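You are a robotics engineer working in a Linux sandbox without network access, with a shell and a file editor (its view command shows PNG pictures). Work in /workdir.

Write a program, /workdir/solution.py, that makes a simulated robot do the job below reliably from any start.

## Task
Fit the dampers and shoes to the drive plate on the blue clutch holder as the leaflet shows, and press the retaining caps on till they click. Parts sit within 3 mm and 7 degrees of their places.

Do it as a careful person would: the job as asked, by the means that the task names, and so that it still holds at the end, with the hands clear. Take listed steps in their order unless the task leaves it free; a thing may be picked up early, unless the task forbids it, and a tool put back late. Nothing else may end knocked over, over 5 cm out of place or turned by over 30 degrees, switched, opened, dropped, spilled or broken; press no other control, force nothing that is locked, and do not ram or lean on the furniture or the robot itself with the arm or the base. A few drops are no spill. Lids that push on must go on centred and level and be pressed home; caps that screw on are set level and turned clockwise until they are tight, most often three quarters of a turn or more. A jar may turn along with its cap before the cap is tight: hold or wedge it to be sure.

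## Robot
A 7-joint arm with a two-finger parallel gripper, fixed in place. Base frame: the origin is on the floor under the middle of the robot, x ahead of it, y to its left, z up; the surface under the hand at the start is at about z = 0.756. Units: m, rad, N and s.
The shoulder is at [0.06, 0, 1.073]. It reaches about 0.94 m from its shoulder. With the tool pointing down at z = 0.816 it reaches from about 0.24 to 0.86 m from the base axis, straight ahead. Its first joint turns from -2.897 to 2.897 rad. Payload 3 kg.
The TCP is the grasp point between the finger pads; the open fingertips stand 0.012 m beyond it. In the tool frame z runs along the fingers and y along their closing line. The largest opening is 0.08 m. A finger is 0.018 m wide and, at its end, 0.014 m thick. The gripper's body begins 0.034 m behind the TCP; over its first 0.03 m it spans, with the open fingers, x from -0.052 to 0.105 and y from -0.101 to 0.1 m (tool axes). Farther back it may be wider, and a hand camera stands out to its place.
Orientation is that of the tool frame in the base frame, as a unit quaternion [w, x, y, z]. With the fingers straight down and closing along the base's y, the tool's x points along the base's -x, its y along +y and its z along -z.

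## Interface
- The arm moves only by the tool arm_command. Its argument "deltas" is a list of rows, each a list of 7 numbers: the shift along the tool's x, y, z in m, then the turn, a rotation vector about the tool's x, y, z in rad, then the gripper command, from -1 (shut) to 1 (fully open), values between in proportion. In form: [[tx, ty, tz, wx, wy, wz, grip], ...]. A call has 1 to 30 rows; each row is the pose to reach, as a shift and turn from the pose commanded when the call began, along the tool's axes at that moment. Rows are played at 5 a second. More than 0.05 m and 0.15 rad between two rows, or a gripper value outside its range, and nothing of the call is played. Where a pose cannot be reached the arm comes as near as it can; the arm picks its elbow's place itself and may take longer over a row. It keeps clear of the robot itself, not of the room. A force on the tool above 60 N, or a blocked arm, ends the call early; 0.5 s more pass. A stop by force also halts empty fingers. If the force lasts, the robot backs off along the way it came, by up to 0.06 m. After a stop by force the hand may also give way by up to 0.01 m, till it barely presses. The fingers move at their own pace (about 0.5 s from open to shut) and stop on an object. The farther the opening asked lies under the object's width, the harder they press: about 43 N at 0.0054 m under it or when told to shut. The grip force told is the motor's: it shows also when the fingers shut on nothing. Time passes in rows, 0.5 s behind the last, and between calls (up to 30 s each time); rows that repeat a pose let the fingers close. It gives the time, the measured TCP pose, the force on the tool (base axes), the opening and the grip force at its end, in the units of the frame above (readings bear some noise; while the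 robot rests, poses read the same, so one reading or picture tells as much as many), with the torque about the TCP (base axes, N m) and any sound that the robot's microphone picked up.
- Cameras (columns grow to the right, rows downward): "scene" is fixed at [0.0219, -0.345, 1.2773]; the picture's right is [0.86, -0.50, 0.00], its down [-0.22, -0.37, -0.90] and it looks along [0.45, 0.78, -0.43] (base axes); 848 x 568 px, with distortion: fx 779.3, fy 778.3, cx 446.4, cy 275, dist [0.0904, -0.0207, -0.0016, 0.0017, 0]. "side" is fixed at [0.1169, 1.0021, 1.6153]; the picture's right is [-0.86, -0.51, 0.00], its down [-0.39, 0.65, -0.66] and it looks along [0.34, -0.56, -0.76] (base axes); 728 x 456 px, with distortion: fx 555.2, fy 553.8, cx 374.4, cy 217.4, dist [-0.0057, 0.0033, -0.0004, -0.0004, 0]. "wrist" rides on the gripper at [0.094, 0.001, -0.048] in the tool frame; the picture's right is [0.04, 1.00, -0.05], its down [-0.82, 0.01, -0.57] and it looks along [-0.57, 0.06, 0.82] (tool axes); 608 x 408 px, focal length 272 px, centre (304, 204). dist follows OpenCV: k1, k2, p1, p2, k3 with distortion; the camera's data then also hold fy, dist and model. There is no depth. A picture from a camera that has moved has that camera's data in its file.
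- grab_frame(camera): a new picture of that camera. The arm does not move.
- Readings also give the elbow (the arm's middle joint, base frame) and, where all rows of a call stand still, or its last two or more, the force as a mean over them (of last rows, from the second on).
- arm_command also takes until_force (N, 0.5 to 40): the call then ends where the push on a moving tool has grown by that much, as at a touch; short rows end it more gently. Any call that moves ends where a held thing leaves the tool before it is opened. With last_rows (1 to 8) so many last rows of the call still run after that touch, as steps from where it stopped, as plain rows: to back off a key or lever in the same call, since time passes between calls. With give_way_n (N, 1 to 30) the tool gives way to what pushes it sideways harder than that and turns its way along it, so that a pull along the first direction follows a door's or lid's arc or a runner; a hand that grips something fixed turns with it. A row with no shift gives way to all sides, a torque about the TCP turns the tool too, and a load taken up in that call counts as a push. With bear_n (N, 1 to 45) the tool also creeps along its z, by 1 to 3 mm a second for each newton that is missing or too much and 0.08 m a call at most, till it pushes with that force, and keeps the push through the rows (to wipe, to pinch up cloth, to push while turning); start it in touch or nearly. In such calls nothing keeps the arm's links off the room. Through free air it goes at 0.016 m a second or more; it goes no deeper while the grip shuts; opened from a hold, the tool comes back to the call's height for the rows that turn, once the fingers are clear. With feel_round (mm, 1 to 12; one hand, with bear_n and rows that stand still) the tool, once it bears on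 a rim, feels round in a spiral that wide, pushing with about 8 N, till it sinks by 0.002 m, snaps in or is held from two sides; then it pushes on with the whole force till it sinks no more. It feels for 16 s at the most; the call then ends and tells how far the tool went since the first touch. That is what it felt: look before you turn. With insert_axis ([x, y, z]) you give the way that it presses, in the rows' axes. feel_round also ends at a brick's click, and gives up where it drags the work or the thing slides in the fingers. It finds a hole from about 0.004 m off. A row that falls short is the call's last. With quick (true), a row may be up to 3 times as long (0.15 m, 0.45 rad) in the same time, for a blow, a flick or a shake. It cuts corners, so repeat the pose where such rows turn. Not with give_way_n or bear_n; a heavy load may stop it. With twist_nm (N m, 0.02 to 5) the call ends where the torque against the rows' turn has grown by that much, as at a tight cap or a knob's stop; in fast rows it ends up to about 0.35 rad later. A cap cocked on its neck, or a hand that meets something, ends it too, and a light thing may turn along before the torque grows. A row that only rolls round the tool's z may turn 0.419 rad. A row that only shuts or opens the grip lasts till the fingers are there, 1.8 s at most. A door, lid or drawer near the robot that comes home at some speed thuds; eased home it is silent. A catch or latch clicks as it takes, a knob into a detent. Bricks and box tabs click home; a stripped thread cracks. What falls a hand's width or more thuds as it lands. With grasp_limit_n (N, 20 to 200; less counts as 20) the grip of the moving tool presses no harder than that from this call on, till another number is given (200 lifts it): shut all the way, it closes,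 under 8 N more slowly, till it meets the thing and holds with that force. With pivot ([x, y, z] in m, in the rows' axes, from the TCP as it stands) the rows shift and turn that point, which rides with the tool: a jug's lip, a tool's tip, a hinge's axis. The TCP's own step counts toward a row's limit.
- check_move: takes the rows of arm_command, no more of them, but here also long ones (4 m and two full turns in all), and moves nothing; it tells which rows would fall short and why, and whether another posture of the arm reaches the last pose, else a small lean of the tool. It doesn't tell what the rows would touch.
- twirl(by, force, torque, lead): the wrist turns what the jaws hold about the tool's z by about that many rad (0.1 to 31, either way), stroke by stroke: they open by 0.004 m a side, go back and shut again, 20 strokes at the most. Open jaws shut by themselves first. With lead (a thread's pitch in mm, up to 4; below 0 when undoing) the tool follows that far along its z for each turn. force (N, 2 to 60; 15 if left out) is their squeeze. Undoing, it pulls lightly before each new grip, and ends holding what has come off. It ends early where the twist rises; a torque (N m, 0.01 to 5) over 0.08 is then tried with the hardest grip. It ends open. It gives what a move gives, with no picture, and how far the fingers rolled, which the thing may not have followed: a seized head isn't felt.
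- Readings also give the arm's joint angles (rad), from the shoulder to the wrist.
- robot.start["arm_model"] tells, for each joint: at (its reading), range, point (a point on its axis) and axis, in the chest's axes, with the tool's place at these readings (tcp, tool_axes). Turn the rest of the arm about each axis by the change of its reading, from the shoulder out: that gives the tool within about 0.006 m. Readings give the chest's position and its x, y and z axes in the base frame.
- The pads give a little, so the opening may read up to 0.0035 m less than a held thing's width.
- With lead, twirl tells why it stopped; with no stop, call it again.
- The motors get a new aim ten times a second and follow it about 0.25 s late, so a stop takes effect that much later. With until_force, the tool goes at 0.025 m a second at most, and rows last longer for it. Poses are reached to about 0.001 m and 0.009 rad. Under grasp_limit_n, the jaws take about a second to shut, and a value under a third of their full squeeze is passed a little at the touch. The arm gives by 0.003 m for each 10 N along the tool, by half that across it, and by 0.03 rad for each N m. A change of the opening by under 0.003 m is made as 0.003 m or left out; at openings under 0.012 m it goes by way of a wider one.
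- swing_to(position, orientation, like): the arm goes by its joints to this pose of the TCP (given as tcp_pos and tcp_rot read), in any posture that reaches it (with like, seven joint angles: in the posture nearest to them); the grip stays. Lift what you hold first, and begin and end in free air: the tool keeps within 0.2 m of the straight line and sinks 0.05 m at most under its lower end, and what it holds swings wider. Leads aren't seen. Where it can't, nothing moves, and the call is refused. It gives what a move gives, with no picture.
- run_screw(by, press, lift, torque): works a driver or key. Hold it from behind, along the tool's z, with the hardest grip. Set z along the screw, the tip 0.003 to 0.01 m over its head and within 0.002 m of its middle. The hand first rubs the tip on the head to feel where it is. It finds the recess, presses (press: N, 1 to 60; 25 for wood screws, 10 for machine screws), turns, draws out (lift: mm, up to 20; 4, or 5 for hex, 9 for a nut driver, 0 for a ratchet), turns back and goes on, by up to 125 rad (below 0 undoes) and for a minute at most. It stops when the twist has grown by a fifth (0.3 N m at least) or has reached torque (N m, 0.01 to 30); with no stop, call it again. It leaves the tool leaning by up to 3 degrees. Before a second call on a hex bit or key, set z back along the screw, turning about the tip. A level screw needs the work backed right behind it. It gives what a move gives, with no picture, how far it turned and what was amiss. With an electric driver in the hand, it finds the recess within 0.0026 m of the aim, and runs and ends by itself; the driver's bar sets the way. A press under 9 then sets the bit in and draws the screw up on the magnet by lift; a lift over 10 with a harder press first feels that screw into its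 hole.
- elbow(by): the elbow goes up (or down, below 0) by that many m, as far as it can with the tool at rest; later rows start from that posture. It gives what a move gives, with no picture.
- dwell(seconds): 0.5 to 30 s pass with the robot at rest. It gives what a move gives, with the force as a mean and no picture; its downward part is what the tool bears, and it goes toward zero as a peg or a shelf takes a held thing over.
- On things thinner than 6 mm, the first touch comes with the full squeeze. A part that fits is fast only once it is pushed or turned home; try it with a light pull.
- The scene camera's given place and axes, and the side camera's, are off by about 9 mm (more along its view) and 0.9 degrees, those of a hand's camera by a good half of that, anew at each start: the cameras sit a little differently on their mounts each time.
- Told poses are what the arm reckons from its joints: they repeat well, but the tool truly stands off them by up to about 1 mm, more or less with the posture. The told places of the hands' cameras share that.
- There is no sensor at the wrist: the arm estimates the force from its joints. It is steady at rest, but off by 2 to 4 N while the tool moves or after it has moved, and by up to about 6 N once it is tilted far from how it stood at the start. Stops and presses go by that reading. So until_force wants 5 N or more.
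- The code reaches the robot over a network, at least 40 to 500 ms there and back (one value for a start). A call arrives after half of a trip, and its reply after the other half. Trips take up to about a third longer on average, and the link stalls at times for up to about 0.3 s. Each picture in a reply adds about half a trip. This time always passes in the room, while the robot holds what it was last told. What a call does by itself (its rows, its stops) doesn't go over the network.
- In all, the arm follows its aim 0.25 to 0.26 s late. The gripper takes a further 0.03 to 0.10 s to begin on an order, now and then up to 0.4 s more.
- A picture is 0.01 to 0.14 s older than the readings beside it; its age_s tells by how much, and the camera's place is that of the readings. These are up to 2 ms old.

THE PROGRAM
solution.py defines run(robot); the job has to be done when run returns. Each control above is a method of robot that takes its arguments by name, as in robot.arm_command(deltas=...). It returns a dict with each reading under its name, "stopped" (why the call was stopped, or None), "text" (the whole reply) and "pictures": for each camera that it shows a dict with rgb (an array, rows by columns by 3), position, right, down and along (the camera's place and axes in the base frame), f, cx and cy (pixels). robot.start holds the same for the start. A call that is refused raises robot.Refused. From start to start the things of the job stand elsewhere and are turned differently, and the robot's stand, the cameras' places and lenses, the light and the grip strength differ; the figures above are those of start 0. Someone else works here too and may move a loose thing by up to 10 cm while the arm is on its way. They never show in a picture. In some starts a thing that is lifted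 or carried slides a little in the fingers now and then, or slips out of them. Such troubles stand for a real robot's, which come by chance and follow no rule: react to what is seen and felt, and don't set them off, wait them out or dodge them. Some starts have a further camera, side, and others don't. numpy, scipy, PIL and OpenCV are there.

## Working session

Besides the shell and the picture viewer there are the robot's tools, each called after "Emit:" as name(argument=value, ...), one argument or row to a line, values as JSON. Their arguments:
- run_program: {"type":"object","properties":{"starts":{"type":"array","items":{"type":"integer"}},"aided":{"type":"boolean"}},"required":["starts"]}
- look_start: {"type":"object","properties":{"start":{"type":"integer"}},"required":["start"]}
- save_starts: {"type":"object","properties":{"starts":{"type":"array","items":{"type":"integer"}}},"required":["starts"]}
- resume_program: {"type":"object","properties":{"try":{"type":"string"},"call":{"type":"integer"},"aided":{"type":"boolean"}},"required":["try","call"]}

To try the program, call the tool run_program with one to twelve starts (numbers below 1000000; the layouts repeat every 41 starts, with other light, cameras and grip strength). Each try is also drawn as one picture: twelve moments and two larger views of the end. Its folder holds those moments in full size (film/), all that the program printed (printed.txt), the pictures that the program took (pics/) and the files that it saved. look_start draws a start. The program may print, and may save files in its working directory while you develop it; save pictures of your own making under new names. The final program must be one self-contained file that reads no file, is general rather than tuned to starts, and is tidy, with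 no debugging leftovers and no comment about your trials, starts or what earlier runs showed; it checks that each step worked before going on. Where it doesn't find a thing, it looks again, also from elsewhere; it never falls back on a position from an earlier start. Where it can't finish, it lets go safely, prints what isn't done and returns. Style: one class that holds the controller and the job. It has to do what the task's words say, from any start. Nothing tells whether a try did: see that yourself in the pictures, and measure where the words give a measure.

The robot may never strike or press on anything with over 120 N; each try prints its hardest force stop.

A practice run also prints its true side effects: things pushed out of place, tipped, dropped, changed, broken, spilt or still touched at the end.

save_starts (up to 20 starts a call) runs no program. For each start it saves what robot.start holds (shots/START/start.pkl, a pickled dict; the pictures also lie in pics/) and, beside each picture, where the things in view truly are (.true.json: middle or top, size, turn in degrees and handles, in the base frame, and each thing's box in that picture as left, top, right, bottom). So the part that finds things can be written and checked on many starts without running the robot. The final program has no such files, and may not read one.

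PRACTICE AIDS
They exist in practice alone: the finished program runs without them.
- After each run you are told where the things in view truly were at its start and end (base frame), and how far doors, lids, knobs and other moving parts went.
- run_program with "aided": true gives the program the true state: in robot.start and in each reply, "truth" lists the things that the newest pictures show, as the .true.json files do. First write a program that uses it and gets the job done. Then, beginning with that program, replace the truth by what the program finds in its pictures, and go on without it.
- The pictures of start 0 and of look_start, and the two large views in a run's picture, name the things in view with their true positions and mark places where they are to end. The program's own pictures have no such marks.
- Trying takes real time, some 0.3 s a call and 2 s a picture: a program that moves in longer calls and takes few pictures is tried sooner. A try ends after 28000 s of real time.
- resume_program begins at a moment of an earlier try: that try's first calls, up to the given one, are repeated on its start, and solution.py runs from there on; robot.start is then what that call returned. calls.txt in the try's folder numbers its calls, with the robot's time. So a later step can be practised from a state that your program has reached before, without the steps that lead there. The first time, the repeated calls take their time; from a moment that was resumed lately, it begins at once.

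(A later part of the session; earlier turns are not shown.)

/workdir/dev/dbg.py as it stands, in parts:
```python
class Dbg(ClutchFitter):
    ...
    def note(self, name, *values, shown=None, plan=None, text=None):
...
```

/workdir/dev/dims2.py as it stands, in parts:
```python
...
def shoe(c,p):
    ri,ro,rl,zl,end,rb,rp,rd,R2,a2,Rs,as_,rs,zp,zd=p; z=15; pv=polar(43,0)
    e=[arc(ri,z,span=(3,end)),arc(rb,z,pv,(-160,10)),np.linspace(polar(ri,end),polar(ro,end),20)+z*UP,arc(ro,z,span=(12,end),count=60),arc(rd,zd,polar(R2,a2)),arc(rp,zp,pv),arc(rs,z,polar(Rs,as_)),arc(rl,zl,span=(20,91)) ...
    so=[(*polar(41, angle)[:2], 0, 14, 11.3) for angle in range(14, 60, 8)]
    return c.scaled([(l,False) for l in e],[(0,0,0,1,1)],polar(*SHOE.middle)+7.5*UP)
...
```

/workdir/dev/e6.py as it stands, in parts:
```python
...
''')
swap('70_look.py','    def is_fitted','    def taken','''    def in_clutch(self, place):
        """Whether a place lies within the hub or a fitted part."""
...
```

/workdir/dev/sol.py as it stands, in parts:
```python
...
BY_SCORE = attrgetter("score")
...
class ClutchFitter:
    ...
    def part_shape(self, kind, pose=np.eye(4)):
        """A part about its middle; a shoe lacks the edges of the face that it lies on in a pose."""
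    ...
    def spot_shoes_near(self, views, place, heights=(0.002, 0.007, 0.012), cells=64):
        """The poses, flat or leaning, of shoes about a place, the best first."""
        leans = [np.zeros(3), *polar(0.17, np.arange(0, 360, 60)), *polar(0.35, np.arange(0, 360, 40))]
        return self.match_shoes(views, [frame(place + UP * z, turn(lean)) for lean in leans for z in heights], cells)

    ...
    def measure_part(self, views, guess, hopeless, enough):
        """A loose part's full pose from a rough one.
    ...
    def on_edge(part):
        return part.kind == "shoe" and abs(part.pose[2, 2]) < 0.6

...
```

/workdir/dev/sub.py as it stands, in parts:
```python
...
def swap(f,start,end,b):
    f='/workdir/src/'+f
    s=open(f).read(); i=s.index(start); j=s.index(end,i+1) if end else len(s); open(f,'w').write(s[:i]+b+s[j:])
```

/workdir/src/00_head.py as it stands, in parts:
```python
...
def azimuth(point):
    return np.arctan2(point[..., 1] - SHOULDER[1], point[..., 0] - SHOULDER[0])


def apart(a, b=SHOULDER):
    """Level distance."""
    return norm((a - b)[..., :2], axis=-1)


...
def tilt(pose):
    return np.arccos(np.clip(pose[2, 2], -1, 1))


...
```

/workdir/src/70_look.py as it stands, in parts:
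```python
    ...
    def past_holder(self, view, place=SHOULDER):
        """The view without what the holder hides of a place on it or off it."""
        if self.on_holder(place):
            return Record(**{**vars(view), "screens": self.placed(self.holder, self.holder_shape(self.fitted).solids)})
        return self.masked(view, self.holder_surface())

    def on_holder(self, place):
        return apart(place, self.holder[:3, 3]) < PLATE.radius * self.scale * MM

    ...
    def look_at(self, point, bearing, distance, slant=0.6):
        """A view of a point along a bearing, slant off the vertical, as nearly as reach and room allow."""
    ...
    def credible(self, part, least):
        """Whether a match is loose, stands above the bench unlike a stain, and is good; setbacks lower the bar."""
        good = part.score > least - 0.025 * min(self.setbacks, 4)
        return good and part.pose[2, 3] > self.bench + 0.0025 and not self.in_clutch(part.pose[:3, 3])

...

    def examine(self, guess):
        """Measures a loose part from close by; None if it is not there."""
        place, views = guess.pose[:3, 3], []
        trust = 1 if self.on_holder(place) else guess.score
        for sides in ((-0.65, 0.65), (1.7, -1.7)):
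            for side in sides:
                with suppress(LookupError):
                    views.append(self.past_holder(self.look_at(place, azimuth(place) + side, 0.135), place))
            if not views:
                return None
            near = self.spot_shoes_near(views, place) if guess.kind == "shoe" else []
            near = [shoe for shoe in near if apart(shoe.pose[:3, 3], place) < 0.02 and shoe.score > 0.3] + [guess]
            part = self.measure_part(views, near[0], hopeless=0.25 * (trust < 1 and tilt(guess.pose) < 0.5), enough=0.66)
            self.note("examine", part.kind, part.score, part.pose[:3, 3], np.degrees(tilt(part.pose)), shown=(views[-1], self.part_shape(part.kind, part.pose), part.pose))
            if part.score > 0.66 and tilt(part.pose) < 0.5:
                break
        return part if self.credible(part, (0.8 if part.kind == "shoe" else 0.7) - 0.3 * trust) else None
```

```bash
cd /workdir; cat src/80_plan.py; cat dev/q15.py; cat dev/sub.py; cat dev/sm.py; cat dev/r.py
```

```text
    # ------------------------------------------------------------------ room and reach
    # Obstacles are points (x, y, z, the room to leave round them).

    @staticmethod
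    def with_room(points, room):
        return np.c_[points, np.full(len(points), room)]

    @staticmethod
    def surface(shape):
        return np.vstack([arc(radius, z, np.array([x, y, 0]), count=13)[:-1]
                          for x, y, bottom, top, radius in shape.solids for z in (bottom, top)])

    def holder_surface(self):
        rings = [lathe([(PLATE.radius + 2, z) for z in (8, 22, PLATE.top - 2)])]
        rings += [arc(HUB.radius, z, count=13) for z in np.arange(PLATE.top + 6, HUB.top, 6)]
        rings += [arc(pin.radius, z, polar(pin.circle, pin.angle + 120 * station), count=9)
                  for pin in (PIVOT, PEG) for station in range(3) for z in np.arange(PLATE.top + 6, pin.top, 6)]
        return apply(self.holder, np.vstack([np.vstack(rings) * self.scale * MM, self.surface(self.holder_shape(self.fitted))]))

    def obstacles(self, room=0.0, without=None):
        groups = [self.scenery, *self.blocks]
        groups += [self.with_room(apply(part.pose, self.surface(self.part_shape(part.kind))), 0.002)
                   for part in self.loose if part is not without]
        if self.holder is not None:
            groups.append(self.with_room(self.holder_surface(), 0.0022))
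        return np.vstack(groups) + [0, 0, 0, room]

    @staticmethod
    def wrist(pose):
        """About where the wrist is when the elbow is up."""
        behind = pose[:3, 3] - 0.207 * pose[:3, 2]
        forearm = heading(azimuth(behind)) - 0.3 * UP
        across = forearm - pose[:3, 2] * (forearm @ pose[:3, 2])
        return behind - 0.088 * across / norm(across)

    def within_reach(self, pose):
        return norm(self.wrist(pose) - SHOULDER) < WRIST_REACH and WRIST_TURN[0] < self.station_of_arm(pose)[3] < WRIST_TURN[1]

    def hand_boxes(self, pose, width):
        """The hand, with the way its fingers close, as boxes (least corner, greatest corner) in the tool frame."""
        half, (x, y, z) = width / 2 / MM, self.mount[:3, 3] / MM
        wrist = apply(inv(pose), self.wrist(pose)) / MM
        return np.array([[(-9, -half - 14.5, -6), (9, half + 14.5, 12)],
                         [(-10, -half - 22, -14), (10, half + 22, -6)],
                         [(-11, -half - 28, -34), (11, half + 28, -14)],
                         [(-24, -102, -47), (24, 102, -34)],
                         [(-52, -104, -130), (36, 104, -47)],
                         [(30, y - 25, -115), (x + 15, y + 25, z + 1)],
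                         [(-55, -55, -290), (55, 55, -130)],
                         [wrist - 55, wrist + 55]]) * MM

    def crowding(self, pose, width, obstacles):
        """0 with twice the room asked for, 1 with just that room, 4 and more in touch."""
        boxes = self.hand_boxes(pose, width)
        local = apply(inv(pose), obstacles[:, :3])
        near = ((local > boxes[:, 0].min(0) - 0.04) & (local < boxes[:, 1].max(0) + 2 * obstacles[:, 3:])).all(1)
        local = local[near, None]
        gaps = np.maximum(boxes[:, 0] - local, local - boxes[:, 1]).max(2) / obstacles[near, 3:]
        above = (boxes * pose[2, :3]).min(1).sum(1) + pose[2, 3] - self.bench
        above[0] *= 2
        gaps = np.minimum(gaps.min(0, initial=2), above / 0.0015)
        return ((2 - gaps) ** 2 - 4 * gaps.clip(max=0)).sum()

    def choose(self, options, obstacles, limit=12):
        """The option with the least cost and crowding that the arm can get to."""
        rated = []
        for option in sorted(options, key=lambda option: option.cost):
            if len(rated) >= 12 and option.cost > rated[11][0]:
                break
            if self.within_reach(option.pose):
                rated.append((option.cost + self.crowding(option.pose, option.width, obstacles), option))
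                rated.sort(key=lambda entry: entry[0])
        for total, option in rated[:25]:
            if total - option.cost < limit and self.can_travel(option.pose):
                option.total = total
                return option
        raise LookupError("there is no room or reach for the hand")

    @staticmethod
    def station_of_arm(pose):
        """Bearing, distance and height from the shoulder, and the hand's angles from that bearing."""
        place, (yaw, pitch, roll), middle = pose[:3, 3], hand_angles(pose), np.mean(WRIST_TURN)
        return np.array([azimuth(place), apart(place), place[2], wrap(yaw - azimuth(place) - middle) + middle, pitch, roll])

    def routes(self, goal):
        """Ways round the shoulder to a pose: direct first, then ever higher and drawn in."""
        start, end = self.station_of_arm(self.aim), self.station_of_arm(goal)
        for height, inward in ((0, 0), (0.115, 0), (0.115, 0.06), (0.16, 0.12), (0.3, 0.12)):
            vias = [np.r_[key[0], max(key[1] - inward, min(key[1], 0.36)), max(key[2], self.bench + height), key[3:]]
                    for key in (start, end)]
            way = [self.aim]
            for a, b in zip([start, *vias], [*vias, end]):
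                count = int(np.ceil(max(norm((b - a)[:3] * [a[1], 1, 1]) / 0.03, abs(b - a)[[0, 3, 4, 5]].sum() / 0.11)))
                for bearing, distance, z, yaw, pitch, roll in np.linspace(a, b, count + 1)[1:]:
                    place = [*(SHOULDER + distance * heading(bearing))[:2], z]
                    pose = frame(place, hand(bearing + yaw, pitch, roll))
                    excess = max(0, norm(self.wrist(pose) - SHOULDER) - WRIST_REACH)
                    way += self.line(way[-1], shifted(pose, -excess * heading(bearing)), 0.04)
            yield way[1:] + self.line(way[-1], goal)

    def route(self, goal):
        obstacles, rated = self.obstacles(room=0.003), []
        if self.held is not None:
            obstacles = np.vstack([obstacles, obstacles + [0, 0, 0.012, 0]])
        for way in self.routes(goal):
            crowding = [self.crowding(pose, self.width, obstacles) for pose in [self.aim, *way]]
            excess = max(crowding) - max(crowding[0], crowding[-1])
            places = np.array([pose[:3, 3] for pose in way])
            midway = np.minimum(apart(places, self.aim[:3, 3]), apart(places, goal[:3, 3])) > 0.04
            if (places[midway, 2] > self.bench + 0.11).all():
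                if excess < 0.2:
                    return way
                rated.append((excess, way))
        return min(rated, key=lambda entry: entry[0])[1]

    def can_travel(self, goal):
        way = self.route(goal)
        text = self.robot.check_move(deltas=self.rows(way[::-(len(way) // 28 + 1)][::-1]))["text"]
        self.note("check", text=text)
        return "fall short" not in text

    def travel(self, goal):
        self.follow(self.route(goal))

    # ------------------------------------------------------------------ grasps

    def small_grasps(self, part):
        """Grasps across a damper or cap; one that is not upright is taken so that pitching the hand stands it up."""
        axis, centre = part.pose[:3, 2], part.pose[:3, 3]
        height = centre[2] - apply(part.pose, self.part_shape(part.kind).edges[0][0])[:, 2].min()
        level, unavoidable = abs(axis[2]) > 0.95, max(tilt(part.pose) - 1.55, 0) * (part.kind == "cap")
        skews = np.radians(np.arange(0, 180, 7.5) if level else [0, 14, -14, 28, -28, 76, 90, 104])
        pitches = np.radians([0, -15, -23, -29, 15, 30, 42, 50])
        for skew, end, pitch, roll in itertools.product(skews, (0, np.pi), pitches, (0, 0.11, -0.11, 0.18, -0.18)):
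            if level and pitch and roll:
                continue
            yaw = np.arctan2(axis[1], axis[0]) + end + skew
            rotation = turn(roll * heading(yaw)) @ hand(yaw, pitch)
            left = abs(self.righting_pitch(part.kind, rotation.T @ axis)[1])
            cost = 8 * np.clip(left - unavoidable - 0.15, 0, 0.7) + 5 * abs(skew) * (not level)
            cost = min(cost, 7) + 10 * abs(roll)
            cost += 0.15 * abs(wrap(yaw - azimuth(centre))) + 0.3 * abs(pitch)
            for (x, z, risk), gap in itertools.product(self.holds(height - 0.018 * abs(roll), pitch), (0.009, 0.005)):
                ready = level and left < 0.1 and x == pitch == roll == 0
                yield Record(pose=frame(centre - rotation @ [x, 0, z], rotation), ready=ready, away=UP, gap=gap, spare=0.003,
                             width=2 * RADIUS[part.kind] * self.scale * MM + gap,
                             cost=cost + risk + 3 * (not ready) + 0.3 * (gap < 0.009))

    @staticmethod
    def holds(height, pitch):
        """Where on the pads (x, z, at what risk) a point at a height can be held with the fingertips off the ground."""
        if not pitch:
            return [(x, FINGERTIP + 0.0025 - height, abs(x) > 0.006) for x in (0, -0.0055, 0.0055, -0.008, 0.008)]
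        rise, sine = height - 0.0015, abs(np.sin(pitch))
        x = max(0.009 - rise / 2 / sine, 0)
        return [(-np.sign(pitch) * x, FINGERTIP - (rise - (0.009 - x) * sine) / np.cos(pitch), 0)]

    @staticmethod
    def righting_pitch(kind, axis):
        """The hand's pitch that best stands up an axis held in it, and the lean that is left."""
        needed = wrap(np.arctan2(axis[0], -axis[2]) - 0.18, np.pi if kind == "damper" else 2 * np.pi) + 0.18
        if kind == "shoe" and 2 < needed < 2.72:
            return 1.48, needed - 1.48
        pitch = np.clip(wrap(needed, np.pi) if kind == "shoe" else needed, -0.5, 0.87)
        return pitch, needed - pitch

    def shoe_grasps(self, part):
        """Grasps across a shoe's arc, as deep as may be.

        An overturned shoe is taken so that pitching the hand balances it on one end, leaning toward its underside.
        """
        size, face = self.scale * MM, np.sign(part.pose[2, 2])
        inner, outer = np.sqrt((SHOE.inner * size) ** 2 - 0.009 ** 2), SHOE.lining * size
        seats = [self.holder @ self.seat("shoe", station) for station in self.open_stations("shoe")]
        angles, pitches = (42, 34, 50, 26, 60, 70, 14, 82), np.radians([0, 10, -10, 20, -20, 30, -27, -32, 40, 48])
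        for angle, back, pitch, roll in itertools.product(angles, (0, 1), pitches, (0, 0.12, -0.12, 0.25, -0.25)):
            if face < 0 and pitch < -0.3 and (angle != 34 + 16 * back or pitch > -0.4 or roll):
                continue
            rotation = turn(polar(np.pi * (face < 0), angle)) @ hand(np.radians(angle + 90 + 180 * back), pitch, roll)
            cost = ((angle - 42) / 30) ** 2 + 8 * abs(roll)
            cost += 0.7 * back + 1.5 * abs(pitch) if face > 0 else min(15 * (pitch + 0.56), 4 + abs(pitch))
            deepest = HEIGHT["shoe"] * size - 0.003 - 0.009 * abs(np.sin(pitch)) - 0.03 * abs(roll)
            for depth, gap in itertools.product({0.0065, max(0.0065, deepest)}, (0.012, 0.006)):
                tips = polar((inner + outer) / 2, angle) - polar(*SHOE.middle) * size
                tips += face * (HEIGHT["shoe"] / 2 * size - depth) * UP
                hold = frame(tips - FINGERTIP * rotation[:, 2], rotation)
                ready = face > 0 and -0.2 < pitch < 0.4 and abs(roll) < 0.2 and 20 < angle < 75
                ready = ready and any(self.within_reach(seat @ hold) for seat in seats)
                yield Record(pose=part.pose @ hold, ready=ready, away=face * part.pose[:3, 2], gap=gap,
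                             spare=depth - 0.004, width=outer - inner + gap,
                             cost=cost + 2 * (not ready) + 150 * (0.012 - depth) + (gap < 0.012))
from r import *
import time
np.set_printoptions(precision=3,suppress=True)
pr=lambda *a,**k:print('  ',*[np.round(x,3) if not isinstance(x,str) else x for x in a])
for run,i in (('026_start28',73),('026_start34',68),('026_start31',68)):
    at=load_run(run); c=at(i)[0]; c.setbacks=0; c.blocks=[]; V=iter([at(j)[1] for j in range(i,i+4)])
    c.look_at=lambda *a:next(V); c.note=pr; t=time.time(); g=c.loose[-1]; print(g.pose[:3,3])
    r=c.examine(g); print(run,r is not None,time.time()-t)
for run,a in (('026_start34',95),('026_start28',87)):
    at=load_run(run); n=len(at.S)
    hi=[i for i in range(a,n) if at.S[i]['pose'][2,3]>at.S[i]['bench']+.28]
    for k in (len(hi)-10,len(hi)-20):
        if k<0: continue
        V=[at(i)[1] for i in hi[k:k+10]]; c=at(hi[-1])[0]; c.setbacks=1
        c.note=lambda *a,**k:pr(*a) if a[1]=='shoe' else 0; t=time.time(); c.list_parts(V); print(time.time()-t)
def sub(f,a,b):
    f='/workdir/src/'+f if '/' not in f else f
    s=open(f).read(); assert s.count(a)==1,(f,a,s.count(a)); open(f,'w').write(s.replace(a,b))
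def swap(f,start,end,b):
    f='/workdir/src/'+f
    s=open(f).read(); i=s.index(start); j=s.index(end,i+1) if end else len(s); open(f,'w').write(s[:i]+b+s[j:])
"""compact summary of debug runs: sm.py 021"""
import sys,glob,re,pickle,numpy as np
from types import SimpleNamespace
for d in sorted(glob.glob(f'/workdir/runs/{sys.argv[1]}_start*'),key=lambda d:int(d.split('start')[-1])):
    L=[l.split() for l in open(d+'/notes.txt') if l[0]!=' ']
    n=lambda w:sum(l[1]==w for l in L)
    num=lambda l:[float(x) for x in re.findall(r'-?\d+\.?\d*',' '.join(l[2:]))]
    lo=lambda w,k=0:min([num(l)[k] for l in L if l[1]==w] or [9])
    print(d.split('/')[-1],L[-1][0]+'s','grasp',n('grasp'),'setdown',n('set'),'lowered',n('lowered'),'wig',n('wiggled'),'holder',n('holder'),'min held %.2f track %.2f seated %.2f'%(lo('held'),lo('track'),lo('seated')),'press',[(l[2][0],round(num(l)[2])) for l in L if l[1]=='pressed'])
    for l in L:
        if l[1] in('SETBACK','touch','SLIP','FALSE') and 'left' not in l or l[1]=='STOP' and 'lower' not in l[2] or l[1]=='STOP' and '60' in l: print('    ',' '.join(l)[:150])
"""replay helper: state + view of a snap of a debug run"""
from h import *
import json, pickle
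def load_run(run):
    R=f'/workdir/runs/{run}/'
    S,scen,free=pickle.load(open(R+'states.pkl','rb'))
    fs=sorted(glob.glob(R+'pics/*wrist.png'),key=lambda f:int(f.split('/')[-1].split('_')[0]))[2:]
    def at(i):
        c=object.__new__(ClutchFitter); import copy; vars(c).update(copy.deepcopy(S[i])); c.scenery,c.free_spots=scen,free; c.note=lambda *a,**k:None
        p=json.load(open(fs[i][:-3]+'json')); p['rgb']=cv2.imread(fs[i])[...,::-1]
        return c,c.make_view(p)
    at.S=S
    return at
def zoom(c,v,point,half,k,items=(),g=0.55):
    mid=c.project(v,point); size=int(2*half*k); M=np.array([[-k,0,size/2+k*mid[0]],[0,-k,size/2+k*mid[1]]])
    im=cv2.warpAffine(u8(v.rgb,g),M,(size,size),flags=cv2.INTER_CUBIC)
    for shape,pose,col in items:
        P,n=c.visible_edges(v,shape,pose)
        for p in c.project(v,apply(pose,P))@M[:,:2].T+M[:,2]: cv2.circle(im,tuple(np.round(p*16).astype(int).tolist()),24,col,-1,cv2.LINE_AA,4)
    return im
def first_map(run):
    at=load_run(run); k=next(i for i,s in enumerate(at.S) if s['holder'] is not None)
    c=at(k)[0]; c.setbacks=0; V=[at(i)[1] for i in range(k-19,k)]
    f=f'/workdir/dev/cache/cloud_{run}.pkl'
    try: c.cloud=pickle.load(open(f,'rb'))
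    except FileNotFoundError: c.cloud=c.calibrate(V); pickle.dump(c.cloud,open(f,'wb'))
    for v in V: v.pose=v.told@c.fix
    return c,V[3:13]
def show_plan(c,plan):
    img,grid,bench=plan; im=np.nan_to_num(np.exp(img)-10).clip(0,255).astype(np.uint8)[...,::-1].copy()
    px=lambda p:tuple(np.round((p[:2]-grid[0,0,:2])/CELL).astype(int).tolist())
    for p in c.scenery: cv2.circle(im,px(p),0,(0,0,255) if p[3]>.01 else (255,0,0) if p[3]<.002 else (0,255,255))
    for p in c.free_spots: cv2.circle(im,px(p),2,(0,160,0))
    return im[::-1]
```

```bash
cd /workdir/dev; cat > e7.py <<'EOF'
from sub import *
swap('70_look.py','    def examine(self, guess):',None,'''    def examine(self, guess):
        """Measures a loose part from close by; None if it is not there."""
        place, views, part = guess.pose[:3, 3], [], guess
        trust = 1 if self.on_holder(place) else guess.score
        hopeless = 0.25 * (trust < 1 and tilt(guess.pose) < 0.5)
        for sides in ((-0.65, 0.65), (1.7, -1.7)):
            for side in sides:
                with suppress(LookupError):
                    views.append(self.past_holder(self.look_at(place, azimuth(place) + side, 0.135), place))
            if not views:
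                return None
            near = self.spot_shoes_near(views, place) if guess.kind == "shoe" else []
            near = [shoe for shoe in near if apart(shoe.pose[:3, 3], place) < 0.02 and shoe.score > 0.3] + [guess]
            starts = [near[0], part] if self.on_edge(part) else near[:1]
            part = max((self.measure_part(views, start, hopeless, enough=0.66) for start in starts), key=BY_SCORE)
            self.note("examine", part.kind, part.score, part.pose[:3, 3], np.degrees(tilt(part.pose)), shown=(views[-1], self.part_shape(part.kind, part.pose), part.pose))
            if part.score > 0.66 and tilt(part.pose) < 0.5:
                break
        return part if self.credible(part, (0.8 if part.kind == "shoe" else 0.7) - 0.3 * trust) else None
''')
EOF
python e7.py; cat h.py | head -20; ./mk.sh; sed -i 's/^for run,a in .*/for run,a in ():/' q15.py; python q15.py; cd ..; dev/mk.sh dev/dbg.py dev/inj.py
```

```text
import sys,glob,time,types; sys.path.insert(0,'/workdir/dev')
from data import *
from mont import mont
code=''.join(open(f).read() for f in sorted(glob.glob('/workdir/src/*.py')))
open('/workdir/dev/sol.py','w').write(code)
import sol; from sol import *
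def make(s,cal=True):
    L,things,parts,mount=load(s)
    c=object.__new__(ClutchFitter); c.mount=mount; c.fix=np.eye(4); c.calibrated=False; c.opening=0.08; c.bench=0.756; c.scale=1.0
    V={}
    for n,p,l in L: V.setdefault(n,[]).append(c.make_view(p))
    if cal:
        f=f'/workdir/dev/cache/{s}.pkl'
        try: c.fix,c.bench,c.cloud=pickle.load(open(f,'rb'))
        except FileNotFoundError:
            c.cloud=c.calibrate(V['find']+V['survey']+V['cal']); pickle.dump((c.fix,c.bench,c.cloud),open(f,'wb'))
        c.calibrated=True; V={}
        for n,p,l in L: V.setdefault(n,[]).append(c.make_view(p))
    return c,V,things,parts
def u8(rgb,g=1.0): return np.ascontiguousarray((255*(np.nan_to_num(rgb).clip(0,255)/255)**g).astype(np.uint8)[...,::-1])
[ 0.62  -0.124  0.764]
   examine shoe 0.51 [ 0.602 -0.106  0.777] 89.559
   examine shoe 0.647 [ 0.603 -0.103  0.776] 89.966
026_start28 True 33.76450800895691
[0.376 0.6   0.765]
   examine shoe 0.722 [0.388 0.624 0.776] 89.934
   examine shoe 0.698 [0.388 0.624 0.776] 89.761
026_start34 True 17.861027717590332
[0.606 0.409 0.774]
   examine shoe 0.738 [0.603 0.406 0.774] 178.943
   examine shoe 0.765 [0.603 0.406 0.774] 179.402
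026_start31 True 1.55027174949646
```

Emit:
run_program(
  starts=[28,34,30,31],
  aided=true,
)

```text
start 28: the program ran to its end; ended at 1086 s after 402 calls; force stops 0; side effects: none; picture: runs/027_start28/film.png
truly, at the start (base frame, m): clutch holder middle [0.684, 0.178, 0.791], turned -33.0 degrees; rubber damper middle [0.69, -0.029, 0.774], turned 165.0 degrees; clutch shoe middle [0.606, 0.486, 0.773], turned -98.0 degrees; rubber damper middle [0.582, 0.022, 0.774], turned 130.0 degrees; clutch shoe middle [0.731, 0.401, 0.774], turned 131.0 degrees; rubber damper middle [0.634, 0.036, 0.774], turned 122.0 degrees; clutch shoe middle [0.823, 0.463, 0.774], turned -100.0 degrees; retaining cap middle [0.754, -0.03, 0.763], turned 112.0 degrees; retaining cap middle [0.599, -0.009, 0.773], turned -102.0 degrees; retaining cap middle [0.594, 0.05, 0.773], turned -174.0 degrees
truly, at the end (base frame, m): clutch holder middle [0.683, 0.179, 0.791], turned -33.0 degrees; rubber damper middle [0.667, 0.139, 0.805], turned -166.0 degrees; clutch shoe middle [0.717, 0.166, 0.806], turned -64.0 degrees; rubber damper middle [0.726, 0.185, 0.805], turned 47.0 degrees; clutch shoe middle [0.655, 0.156, 0.806], turned 177.0 degrees; rubber damper middle [0.656, 0.212, 0.805], turned -151.0 degrees; clutch shoe middle [0.585, -0.107, 0.78], turned -120.0 degrees; retaining cap middle [0.754, -0.03, 0.763], turned 112.0 degrees; retaining cap middle [0.599, -0.009, 0.773], turned -102.0 degrees; retaining cap middle [0.594, 0.05, 0.773], turned -174.0 degrees; damper board middle [0.665, 0.017, 0.762], turned -108.0 degrees
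Setback: the part slipped out of the fingers.
Setback: the shoe had to be nudged.
Setback: the shoe had to be nudged.
Setback: the shoe had to be nudged.
Setback: the shoe had to be nudged.
Setback: the shoe had to be nudged.
Setback: the shoe had to be nudged.
Not done: 1 shoe(s), 3 cap(s) not fitted.

start 34: the program ran to its end; ended at 1038 s after 484 calls; force stops 0; side effects: none; picture: runs/027_start34/film.png
truly, at the start (base frame, m): clutch holder middle [0.447, 0.3, 0.789], turned 149.0 degrees; rubber damper middle [0.504, 0.062, 0.774], turned -79.0 degrees; clutch shoe middle [0.391, 0.438, 0.776], turned 100.0 degrees; rubber damper middle [0.529, 0.18, 0.774], turned -98.0 degrees; clutch shoe middle [0.497, 0.45, 0.776], turned 16.0 degrees; rubber damper middle [0.575, 0.165, 0.774], turned -74.0 degrees; clutch shoe middle [0.556, 0.523, 0.776], turned 35.0 degrees; retaining cap middle [0.556, 0.125, 0.773], turned 60.0 degrees; retaining cap middle [0.616, 0.065, 0.764], turned -1.0 degrees; retaining cap middle [0.427, 0.131, 0.764], turned -161.0 degrees; shoe board middle [0.481, 0.452, 0.764], turned -83.0 degrees
truly, at the end (base frame, m): clutch holder middle [0.445, 0.3, 0.789], turned 149.0 degrees; rubber damper middle [0.469, 0.271, 0.8], turned 118.0 degrees; clutch shoe middle [0.373, 0.617, 0.779], turned -104.0 degrees; rubber damper middle [0.408, 0.293, 0.8], turned -133.0 degrees; clutch shoe middle [0.451, 0.268, 0.801], turned -122.0 degrees; rubber damper middle [0.457, 0.336, 0.8], turned -43.0 degrees; clutch shoe middle [0.469, 0.321, 0.801], turned -2.0 degrees; retaining cap middle [0.556, 0.125, 0.773], turned 60.0 degrees; retaining cap middle [0.616, 0.065, 0.764], turned -1.0 degrees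; retaining cap middle [0.427, 0.131, 0.764], turned -161.0 degrees; shoe board middle [0.481, 0.452, 0.764], turned -83.0 degrees
Setback: injected drop.
Setback: the shoe had to be nudged.
Setback: the shoe had to be nudged.
Setback: the shoe had to be nudged.
Setback: the shoe had to be nudged.
Setback: the shoe had to be nudged.
Setback: the shoe had to be nudged.
Not done: 1 shoe(s), 3 cap(s) not fitted.

start 30: the program ran to its end; ended at 1349 s after 579 calls; force stops 0; side effects: none; picture: runs/027_start30/film.png
truly, at the start (base frame, m): clutch holder middle [0.142, 0.499, 0.782], turned 77.0 degrees; rubber damper middle [0.288, 0.39, 0.767], turned 34.0 degrees; clutch shoe middle [0.017, 0.567, 0.764], turned -29.0 degrees; rubber damper middle [0.344, 0.482, 0.767], turned 17.0 degrees; clutch shoe middle [0.104, 0.707, 0.767], turned -62.0 degrees; rubber damper middle [0.308, 0.455, 0.767], turned -124.0 degrees; clutch shoe middle [0.03, 0.766, 0.767], turned 21.0 degrees; retaining cap middle [0.238, 0.382, 0.766], turned -34.0 degrees; retaining cap middle [0.25, 0.442, 0.766], turned 177.0 degrees; retaining cap middle [0.391, 0.498, 0.755], turned 178.0 degrees; shoe board middle [0.003, 0.683, 0.755], turned -40.0 degrees; damper board middle [0.277, 0.437, 0.755], turned -22.0 degrees; broken clip middle [0.27, 0.679, 0.752], turned -61.0 degrees
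truly, at the end (base frame, m): clutch holder middle [0.14, 0.501, 0.782], turned 79.0 degrees; rubber damper middle [0.181, 0.501, 0.794], turned 143.0 degrees; clutch shoe middle [0.352, 0.331, 0.772], turned -176.0 degrees; rubber damper middle [0.121, 0.466, 0.794], turned -6.0 degrees; clutch shoe middle [0.17, 0.484, 0.795], turned -71.0 degrees; rubber damper middle [0.12, 0.535, 0.794], turned -112.0 degrees; clutch shoe middle [0.14, 0.535, 0.795], turned 48.0 degrees; retaining cap middle [0.238, 0.382, 0.766], turned -34.0 degrees; retaining cap middle [0.25, 0.442, 0.766], turned 177.0 degrees; retaining cap middle [0.391, 0.498, 0.755], turned 178.0 degrees; damper board middle [0.277, 0.437, 0.755], turned -22.0 degrees; broken clip middle [0.27, 0.679, 0.752], turned -61.0 degrees; shoe board middle [0.003, 0.683, 0.755], turned -40.0 degrees
Setback: injected drop.
Setback: no loose shoe is to be seen.
Setback: no loose shoe is to be seen.
Setback: the shoe had to be nudged.
Setback: no loose shoe is to be seen.
Setback: there is no room or reach for the hand.
Not done: 1 shoe(s), 3 cap(s) not fitted.

start 31: the program ran to its end; ended at 973 s after 573 calls; force stops 0; side effects: none; picture: runs/027_start31/film.png
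truly, at the start (base frame, m): clutch holder middle [0.58, 0.037, 0.797], turned 80.0 degrees; rubber damper middle [0.627, -0.093, 0.782], turned 152.0 degrees; clutch shoe middle [0.534, 0.302, 0.778], turned -50.0 degrees; rubber damper middle [0.536, -0.086, 0.782], turned -148.0 degrees; clutch shoe middle [0.642, 0.259, 0.784], turned 94.0 degrees; rubber damper middle [0.624, -0.175, 0.773], turned -53.0 degrees; clutch shoe middle [0.753, 0.204, 0.78], turned 115.0 degrees; retaining cap middle [0.67, -0.175, 0.772], turned 80.0 degrees; retaining cap middle [0.516, -0.165, 0.772], turned -80.0 degrees; retaining cap middle [0.586, -0.126, 0.781], turned -31.0 degrees; damper board middle [0.597, -0.095, 0.771], turned -75.0 degrees
truly, at the end (base frame, m): clutch holder middle [0.581, 0.037, 0.797], turned 79.0 degrees; rubber damper middle [0.563, 0.004, 0.809], turned -175.0 degrees; clutch shoe middle [0.554, 0.02, 0.81], turned 168.0 degrees; rubber damper middle [0.562, 0.07, 0.809], turned 44.0 degrees; clutch shoe middle [0.609, 0.022, 0.81], turned -71.0 degrees; rubber damper middle [0.619, 0.037, 0.809], turned -37.0 degrees; clutch shoe middle [0.581, 0.069, 0.81], turned 49.0 degrees; retaining cap middle [0.608, 0.068, 0.823], turned 101.0 degrees; retaining cap middle [0.541, 0.045, 0.823], turned -94.0 degrees; retaining cap middle [0.595, -0.002, 0.823], turned -14.0 degrees; damper board middle [0.597, -0.095, 0.771], turned -75.0 degrees; shoe board middle [0.645, 0.237, 0.772], turned -100.0 degrees; broken clip middle [0.761, -0.012, 0.769], turned -63.0 degrees
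Setback: injected drop.
Setback: injected drop.
Setback: something is in the way to the shoe.
Setback: the shoe had to be nudged.
All dampers, shoes and caps are fitted.
```

```bash
cd /workdir; for s in 28 34 30 31; do echo == $s; grep -n -E "nudge|INJECT|set down|SETBACK|SLIP" runs/027_start$s/notes.txt | head -20 | cut -c1-150; done; sed -n '/INJECT flip/,$p' runs/027_start34/notes.txt | head -40 | cut -c1-150
```

```text
== 28
55:253 SLIP damper from holder 122 height 115
56:253 SETBACK the part slipped out of the fingers
90:401 INJECT flip 
91:401 set down 1.32 1.32 [ 0.615 -0.115  0.809] [-49.3  84.8   0. ]
101:497 nudge [-19.3  10.6   0. ] [ 0.1 -0.   1.4] [ 0.  0. 21.] [-1.1  0.7  1.2]
102:500 nudged [-0.9  1.1  2.2]
103:504 SETBACK the shoe had to be nudged
138:708 nudge [-19.3  10.5   0.1] [-0.1 -0.1  1.6] [ 0.  0. 21.] [-0.7  0.8  0.1]
139:712 nudged [-1.7 -0.6 -0.5]
140:715 SETBACK the shoe had to be nudged
145:802 nudge [-19.4  10.3   0.1] [-0.2 -0.2  1.1] [ 0.  0. 21.] [-1.6  3.   0.5]
146:805 nudged [-1.2  0.7  0.2]
147:808 SETBACK the shoe had to be nudged
152:891 nudge [-19.4  10.4   0. ] [0.7 0.4 1.5] [ 0.  0. 21.] [-2.   1.3  3.2]
153:895 nudged [-0.8  0.3  1.2]
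154:898 SETBACK the shoe had to be nudged
159:981 nudge [-19.3  10.5   0.1] [0.7 0.1 1.6] [ 0.  0. 21.] [-2.4 -0.7  0.1]
160:985 nudged [-0.8  0.5  3.3]
161:988 SETBACK the shoe had to be nudged
166:1070 nudge [-19.1  10.9   0. ] [ 0.3 -0.2  1.2] [ 0.  0. 21.] [-1.9  0.6  5.3]
== 34
59:209 INJECT damper
60:209 SETBACK injected drop
80:330 set down 0.57 0.57 [0.531 0.009 0.778] [0. 0. 0.]
105:419 INJECT flip 
106:419 set down 0.65 0.65 [0.385 0.597 0.811] [102.   84.8  -0. ]
113:489 set down 0.38 0.38 [0.387 0.616 0.811] [102.2  84.8   0. ]
120:575 nudge [-21.2   5.9  -0.1] [1.2 0.6 0.2] [ 0.  0. 21.] [ 0.7 -0.3  1.4]
121:578 nudged [ 2.5 -0.3  0.3]
122:580 SETBACK the shoe had to be nudged
157:738 nudge [-21.2   5.9  -0.1] [0.9 1.  0.1] [ 0.  0. 21.] [ 0.7 -1.2  1.9]
158:742 nudged [ 0.8 -0.9  0.6]
159:744 SETBACK the shoe had to be nudged
164:813 nudge [-21.2   5.9  -0.1] [1.5 1.1 0.1] [ 0.  0. 21.] [ 1.2 -1.4  0.5]
165:816 nudged [ 1.4 -1.3  0.8]
166:819 SETBACK the shoe had to be nudged
171:883 nudge [-21.2   5.8  -0.1] [1.6 1.  0.1] [ 0.  0. 21.] [ 0.8 -1.1  0.5]
172:887 nudged [ 2.1 -1.3  0.2]
173:889 SETBACK the shoe had to be nudged
178:955 nudge [-21.3   5.4  -0.2] [1.  1.2 0.1] [ 0.  0. 21.] [ 0.3 -0.7  1.1]
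179:958 nudged [-0.1 -1.2  0.4]
== 30
62:223 INJECT damper
63:223 SETBACK injected drop
112:419 INJECT flip 
113:419 set down 1.00 1.04 [0.385 0.344 0.802] [-50.   84.8   0. ]
167:662 SETBACK no loose shoe is to be seen
189:779 SETBACK no loose shoe is to be seen
215:986 nudge [12.7 12.7  0. ] [ 0.7 -1.2  0.7] [ 0.8 -2.3 19.5] [2.7 0.8 0.6]
216:989 nudged [ 1.4  0.5 -2. ]
217:992 SETBACK the shoe had to be nudged
236:1100 SETBACK no loose shoe is to be seen
257:1330 SETBACK there is no room or reach for the hand
== 31
70:226 INJECT damper
71:226 SETBACK injected drop
98:367 set down 0.47 0.47 [ 0.583 -0.21   0.786] [0.  0.7 0. ]
123:454 INJECT flip 
124:454 set down 0.52 0.52 [0.61 0.4  0.82] [76.4 84.8  0. ]
165:616 INJECT shoe
166:616 SETBACK injected drop
189:737 SETBACK something is in the way to the shoe
192:758 nudge [17.4  4.7  0. ] [ 1.2 -0.5 -4. ] [-8.5 -1.7 23.6] [0.4 0.3 2.1]
193:761 nudged [-2.4 -0.2  0.5]
194:763 SETBACK the shoe had to be nudged
419 INJECT flip 
419 set down 0.65 0.65 [0.385 0.597 0.811] [102.   84.8  -0. ]
444 released 0.80
457 examine shoe 0.73 [0.39  0.612 0.765] 179.02 T[0.1 0.3 0. ] 180 #69
469 examine shoe 0.75 [0.39  0.612 0.765] 179.00 T[0.1 0.3 0. ] 180 #71
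469 grasp 4.14 4.14 [132.6 -26.6  -1. ] False
481 hover 0.76 [-0.4  0.4  0. ] #72
486 grip 26.00 25.92 [ 0.4 -0.4  0. ]
489 set down 0.38 0.38 [0.387 0.616 0.811] [102.2  84.8   0. ]
511 released 0.30
524 examine shoe 0.60 [0.394 0.62  0.775] 89.92 T[ 0.5  0.4 -0. ] 90 #74
542 examine shoe 0.63 [0.394 0.62  0.775] 89.70 T[0.4 0.3 0.1] 90 #76
572 felt [1.  0.5 4.9] [ 0.3 -1.   2.3]
573 felt [ 0.6 -0.5  5. ] [0.6 0.1 1.3]
575 felt [ 0.7 -0.2  4.9] [ 0.7 -0.3  1.4]
575 nudge [-21.2   5.9  -0.1] [1.2 0.6 0.2] [ 0.  0. 21.] [ 0.7 -0.3  1.4]
578 nudged [ 2.5 -0.3  0.3]
580 SETBACK the shoe had to be nudged
590 examine shoe 0.81 [0.499 0.452 0.775] 0.64 T[-0.1  1.   0.7] 0 #78
590 grasp 0.13 0.13 [102.1  -0.1  -0.6] True
595 hover 0.81 [-0.7  0.3  0. ] #79
600 grip 25.70 25.92 [-0.   0.2  0.4]
603 held 0.82 [0.7 4.1 8.4] [-0.5  0.1  0.7] 25.70 T[ 0.6 -0.4 -0.8] 0 #80
610 held 0.84 [1.  4.1 8.1] [-0.   0.  -0.1] 25.70 T[-0.7 -0.2 -0. ] 0 #81
610 track 0.77 [-0.4 -0.3  0. ] -0.10 #81
610 pin 0.75 [-0.1  0.   0. ] #81
612 held 0.83 [1.2 4.1 8. ] [ 0.1  0.1 -0.1] 25.70 T[-0.8 -0.3  0.4] 0 #82
612 track 0.74 [0.  0.3 0. ] 0.01 #82
612 pin 0.77 [-0. -0.  0.] #82
620 lowered [-0.5 -0.4  3.9] 21.59 [ 1.  -1.5 -1.8]
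627 released 0.00
627 track 0.73 [0.2 1.1 0. ] -0.67 #83
627 seated shoe 0.77 0.50 [-0.  -0.2  0.1] #83
636 examine shoe 0.81 [0.557 0.526 0.776] 0.10 T[0.1 0.8 0.5] 0 #85
636 grasp 0.62 0.89 [119.6   9.9   0. ] True
642 hover 0.83 [-0.1  0.4  0. ] #86
647 grip 26.00 25.92 [-0.5  0.6  0.2]
650 held 0.86 [0.8 4.  9.7] [-0.5  0.3  2.9] 26.00 T[ 0.4 -0.4  0.3] 0 #87
654 held 0.79 [0.9 4.  9.6] [0.2 0.1 0.1] 26.00 T[-0.2 -1.  -0.5] 0 #88
654 track 0.80 [ 0.3 -0.   0. ] -0.31 #88
```

View /workdir/runs/027_start34/tiles.png

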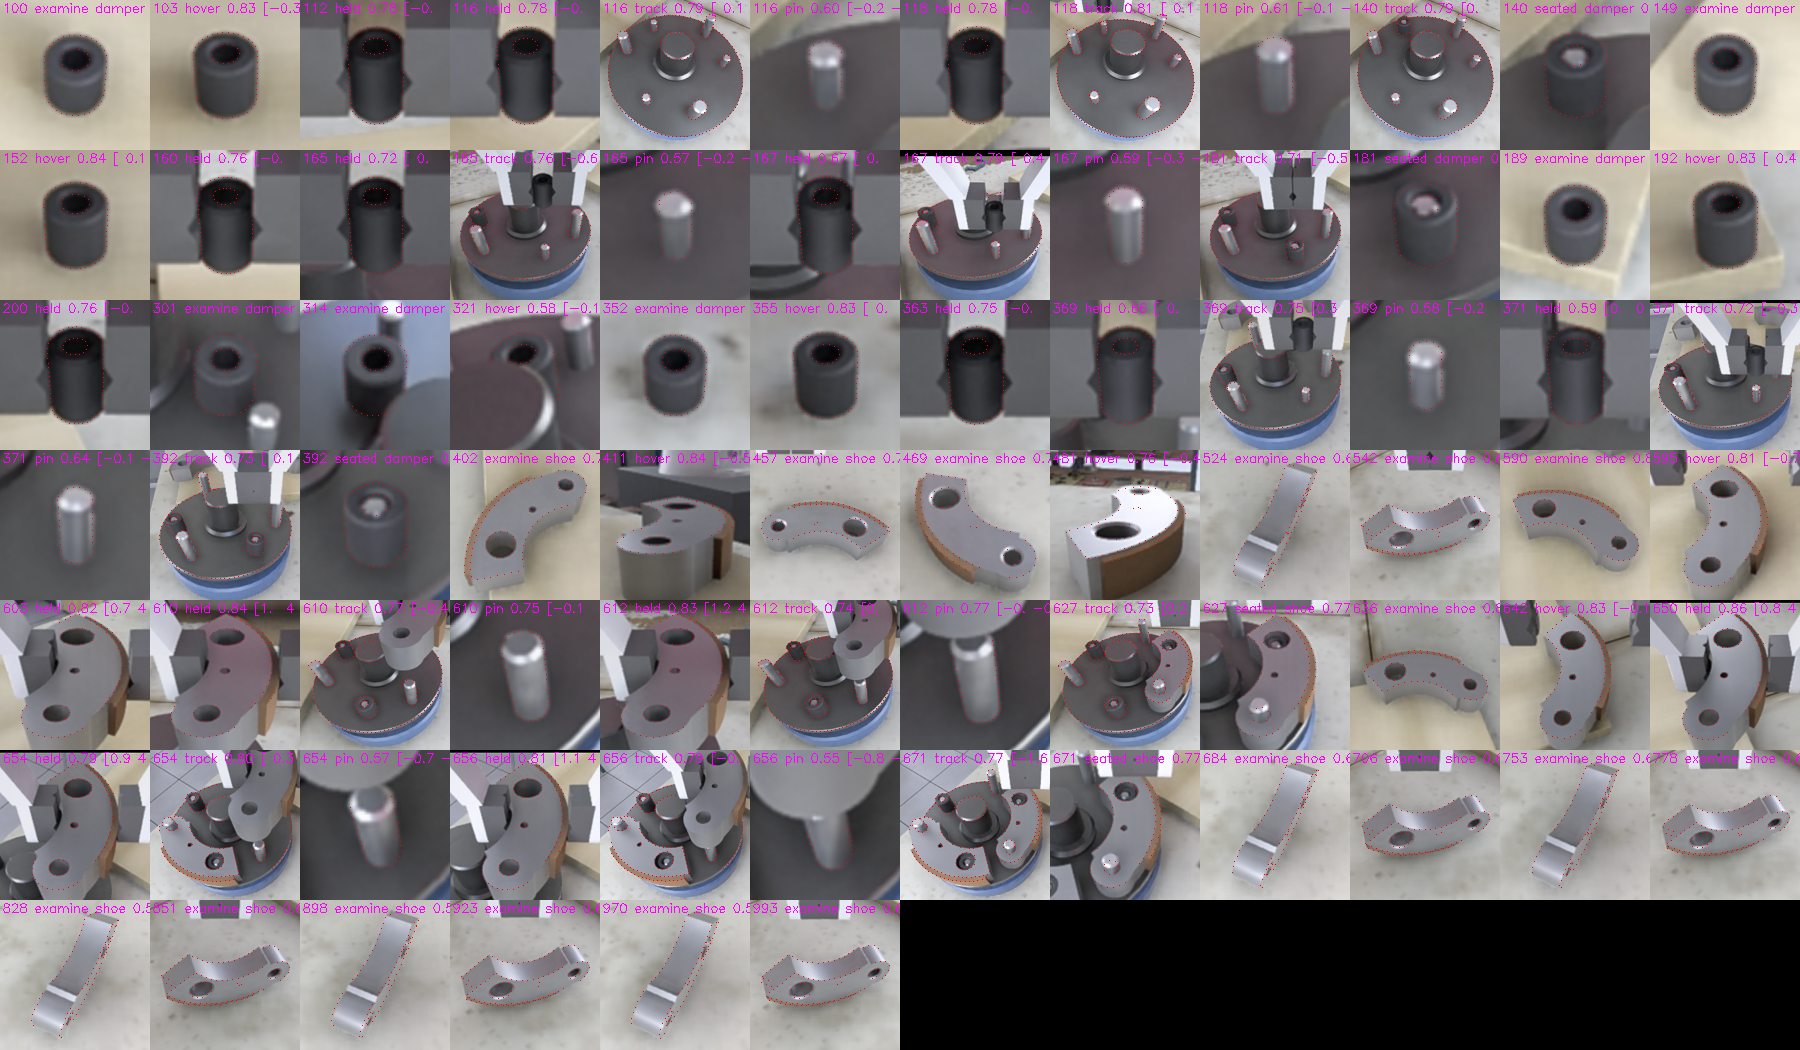

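```bash
cd /workdir; sed -n '/INJECT flip/,$p' runs/027_start30/notes.txt | grep -v -E "held|track|pin|felt|chk|list (cap|damper)" | head -70 | cut -c1-150; python - <<'EOF'
import cv2
im=cv2.imread('/workdir/runs/027_start30/tiles.png'); print(im.shape); cv2.imwrite('/workdir/dev/o.png',im[450:])
EOF
```

```text
419 INJECT flip 
419 set down 1.00 1.04 [0.385 0.344 0.802] [-50.   84.8   0. ]
444 released 0.60
453 examine shoe 0.17 [0.375 0.331 0.766] 90.55 T[-22.7  -0.4   2.4] 90 #67
472 examine shoe 0.37 [0.354 0.332 0.769] 88.88 T[-1.3 -1.1 -0.2] 90 #69
507 examine shoe 0.79 [0.107 0.706 0.767] 0.71 T[ 0.4 -0.4  0. ] 0 #71
507 grasp -0.01 -0.01 [-15.8   0.4  -0.6] True
511 hover 0.87 [0.1 0.2 0. ] #72
517 grip 27.30 27.36 [0.2 0.1 0.4]
535 lowered [-0.5 -0.6  5.3] 22.95 [ 1.4 -0.2 -2.2]
542 released 0.40
542 seated shoe 0.77 0.50 [-0.  -0.1  0.2] #76
552 examine shoe 0.75 [0.031 0.769 0.767] 0.63 T[ 0.5 -0.2  0.4] 0 #78
552 grasp 0.56 1.39 [68.3  9.9  0.6] True
556 hover 0.83 [-0.1 -0.1  0. ] #79
562 grip 27.50 27.36 [-0.4  0.3  0.3]
580 lowered [0.7 0.9 4.6] 22.95 [-0.6  0.7 -1.5]
587 released 0.00
587 seated shoe 0.82 0.50 [0.  0.5 0.5] #83
620 map 
620 list shoe 0.33 0.38 [0.175 0.903 0.768] 94.77
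620 list shoe 0.33 0.23 [0.505 0.654 0.78 ] 21.07
662 holder 0.79 1.00
662 fallen shoe 0.44 0.58 [0.172 0.52  0.795] 178.91
662 fallen shoe 0.37 0.35 [0.108 0.519 0.797] 173.49
662 fallen shoe 0.33 0.40 [0.103 0.487 0.781] 9.95
662 fallen shoe 0.28 0.40 [0.136 0.463 0.785] 19.72
662 SETBACK no loose shoe is to be seen
727 map 
727 list shoe 0.33 0.41 [0.209 0.892 0.778] 89.35
727 list shoe 0.32 0.23 [0.506 0.656 0.777] 20.90
727 list shoe 0.29 0.35 [0.238 0.366 0.768] 95.09
779 holder 0.78 1.00
779 fallen shoe 0.44 0.59 [0.172 0.52  0.795] 179.50
779 fallen shoe 0.37 0.39 [0.108 0.519 0.798] 173.73
779 fallen shoe 0.33 0.38 [0.105 0.483 0.782] 10.54
779 fallen shoe 0.27 0.39 [0.133 0.464 0.785] 19.92
779 SETBACK no loose shoe is to be seen
847 list shoe 0.33 0.37 [-0.161  0.2    0.747] 166.16
847 list shoe 0.30 0.40 [0.207 0.894 0.78 ] 97.46
847 list shoe 0.30 0.33 [0.241 0.37  0.774] 98.18
847 list shoe 0.29 0.33 [0.261 0.375 0.755] 154.03
904 holder 0.78 1.00
904 fallen shoe 0.44 0.58 [0.172 0.52  0.795] 178.88
904 fallen shoe 0.37 0.32 [0.108 0.521 0.791] 170.32
904 fallen shoe 0.33 0.38 [0.106 0.482 0.782] 10.65
946 examine shoe 0.59 [0.172 0.52  0.795] 179.67 T[  8.7 -18.7  -1.3] 0 #133
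963 examine shoe 0.57 [0.172 0.52  0.795] 179.80 T[  8.8 -18.7  -1.4] 0 #135
986 nudge [12.7 12.7  0. ] [ 0.7 -1.2  0.7] [ 0.8 -2.3 19.5] [2.7 0.8 0.6]
989 nudged [ 1.4  0.5 -2. ]
992 SETBACK the shoe had to be nudged
1002 examine shoe 0.59 [0.172 0.52  0.795] 179.11 T[  8.7 -19.   -1. ] 0 #137
1019 examine shoe 0.55 [0.172 0.52  0.795] 178.53 T[  9. -19.  -1.] 0 #139
1058 list shoe 0.35 0.50 [0.704 0.629 0.755] 7.69
1058 list shoe 0.33 0.52 [0.701 0.631 0.757] 5.10
1100 holder 0.79 1.00
1100 fallen shoe 0.44 0.61 [0.172 0.52  0.795] 178.93
1100 fallen shoe 0.37 0.36 [0.108 0.52  0.796] 178.05
1100 fallen shoe 0.34 0.38 [0.106 0.483 0.782] 10.54
1100 fallen shoe 0.28 0.39 [0.136 0.463 0.785] 18.24
1100 SETBACK no loose shoe is to be seen
1164 map 
1164 list shoe 0.31 0.43 [0.212 0.896 0.779] 90.14
1164 list shoe 0.28 0.62 [0.297 0.268 0.78 ] 92.55
1164 list shoe 0.32 0.23 [0.505 0.656 0.783] 16.34
1199 examine shoe 0.32 [0.314 0.24  0.779] 90.30 T[ 38.1  91.  -11. ] 90 #167
1224 examine shoe 0.23 [0.295 0.27  0.775] 95.55 T[56.9 61.1 -7. ] 90 #169
1270 holder 0.79 1.00
1270 fallen shoe 0.44 0.63 [0.172 0.52  0.795] 179.13
1270 fallen shoe 0.37 0.36 [0.109 0.524 0.793] 174.35
(1050, 1800, 3)
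```

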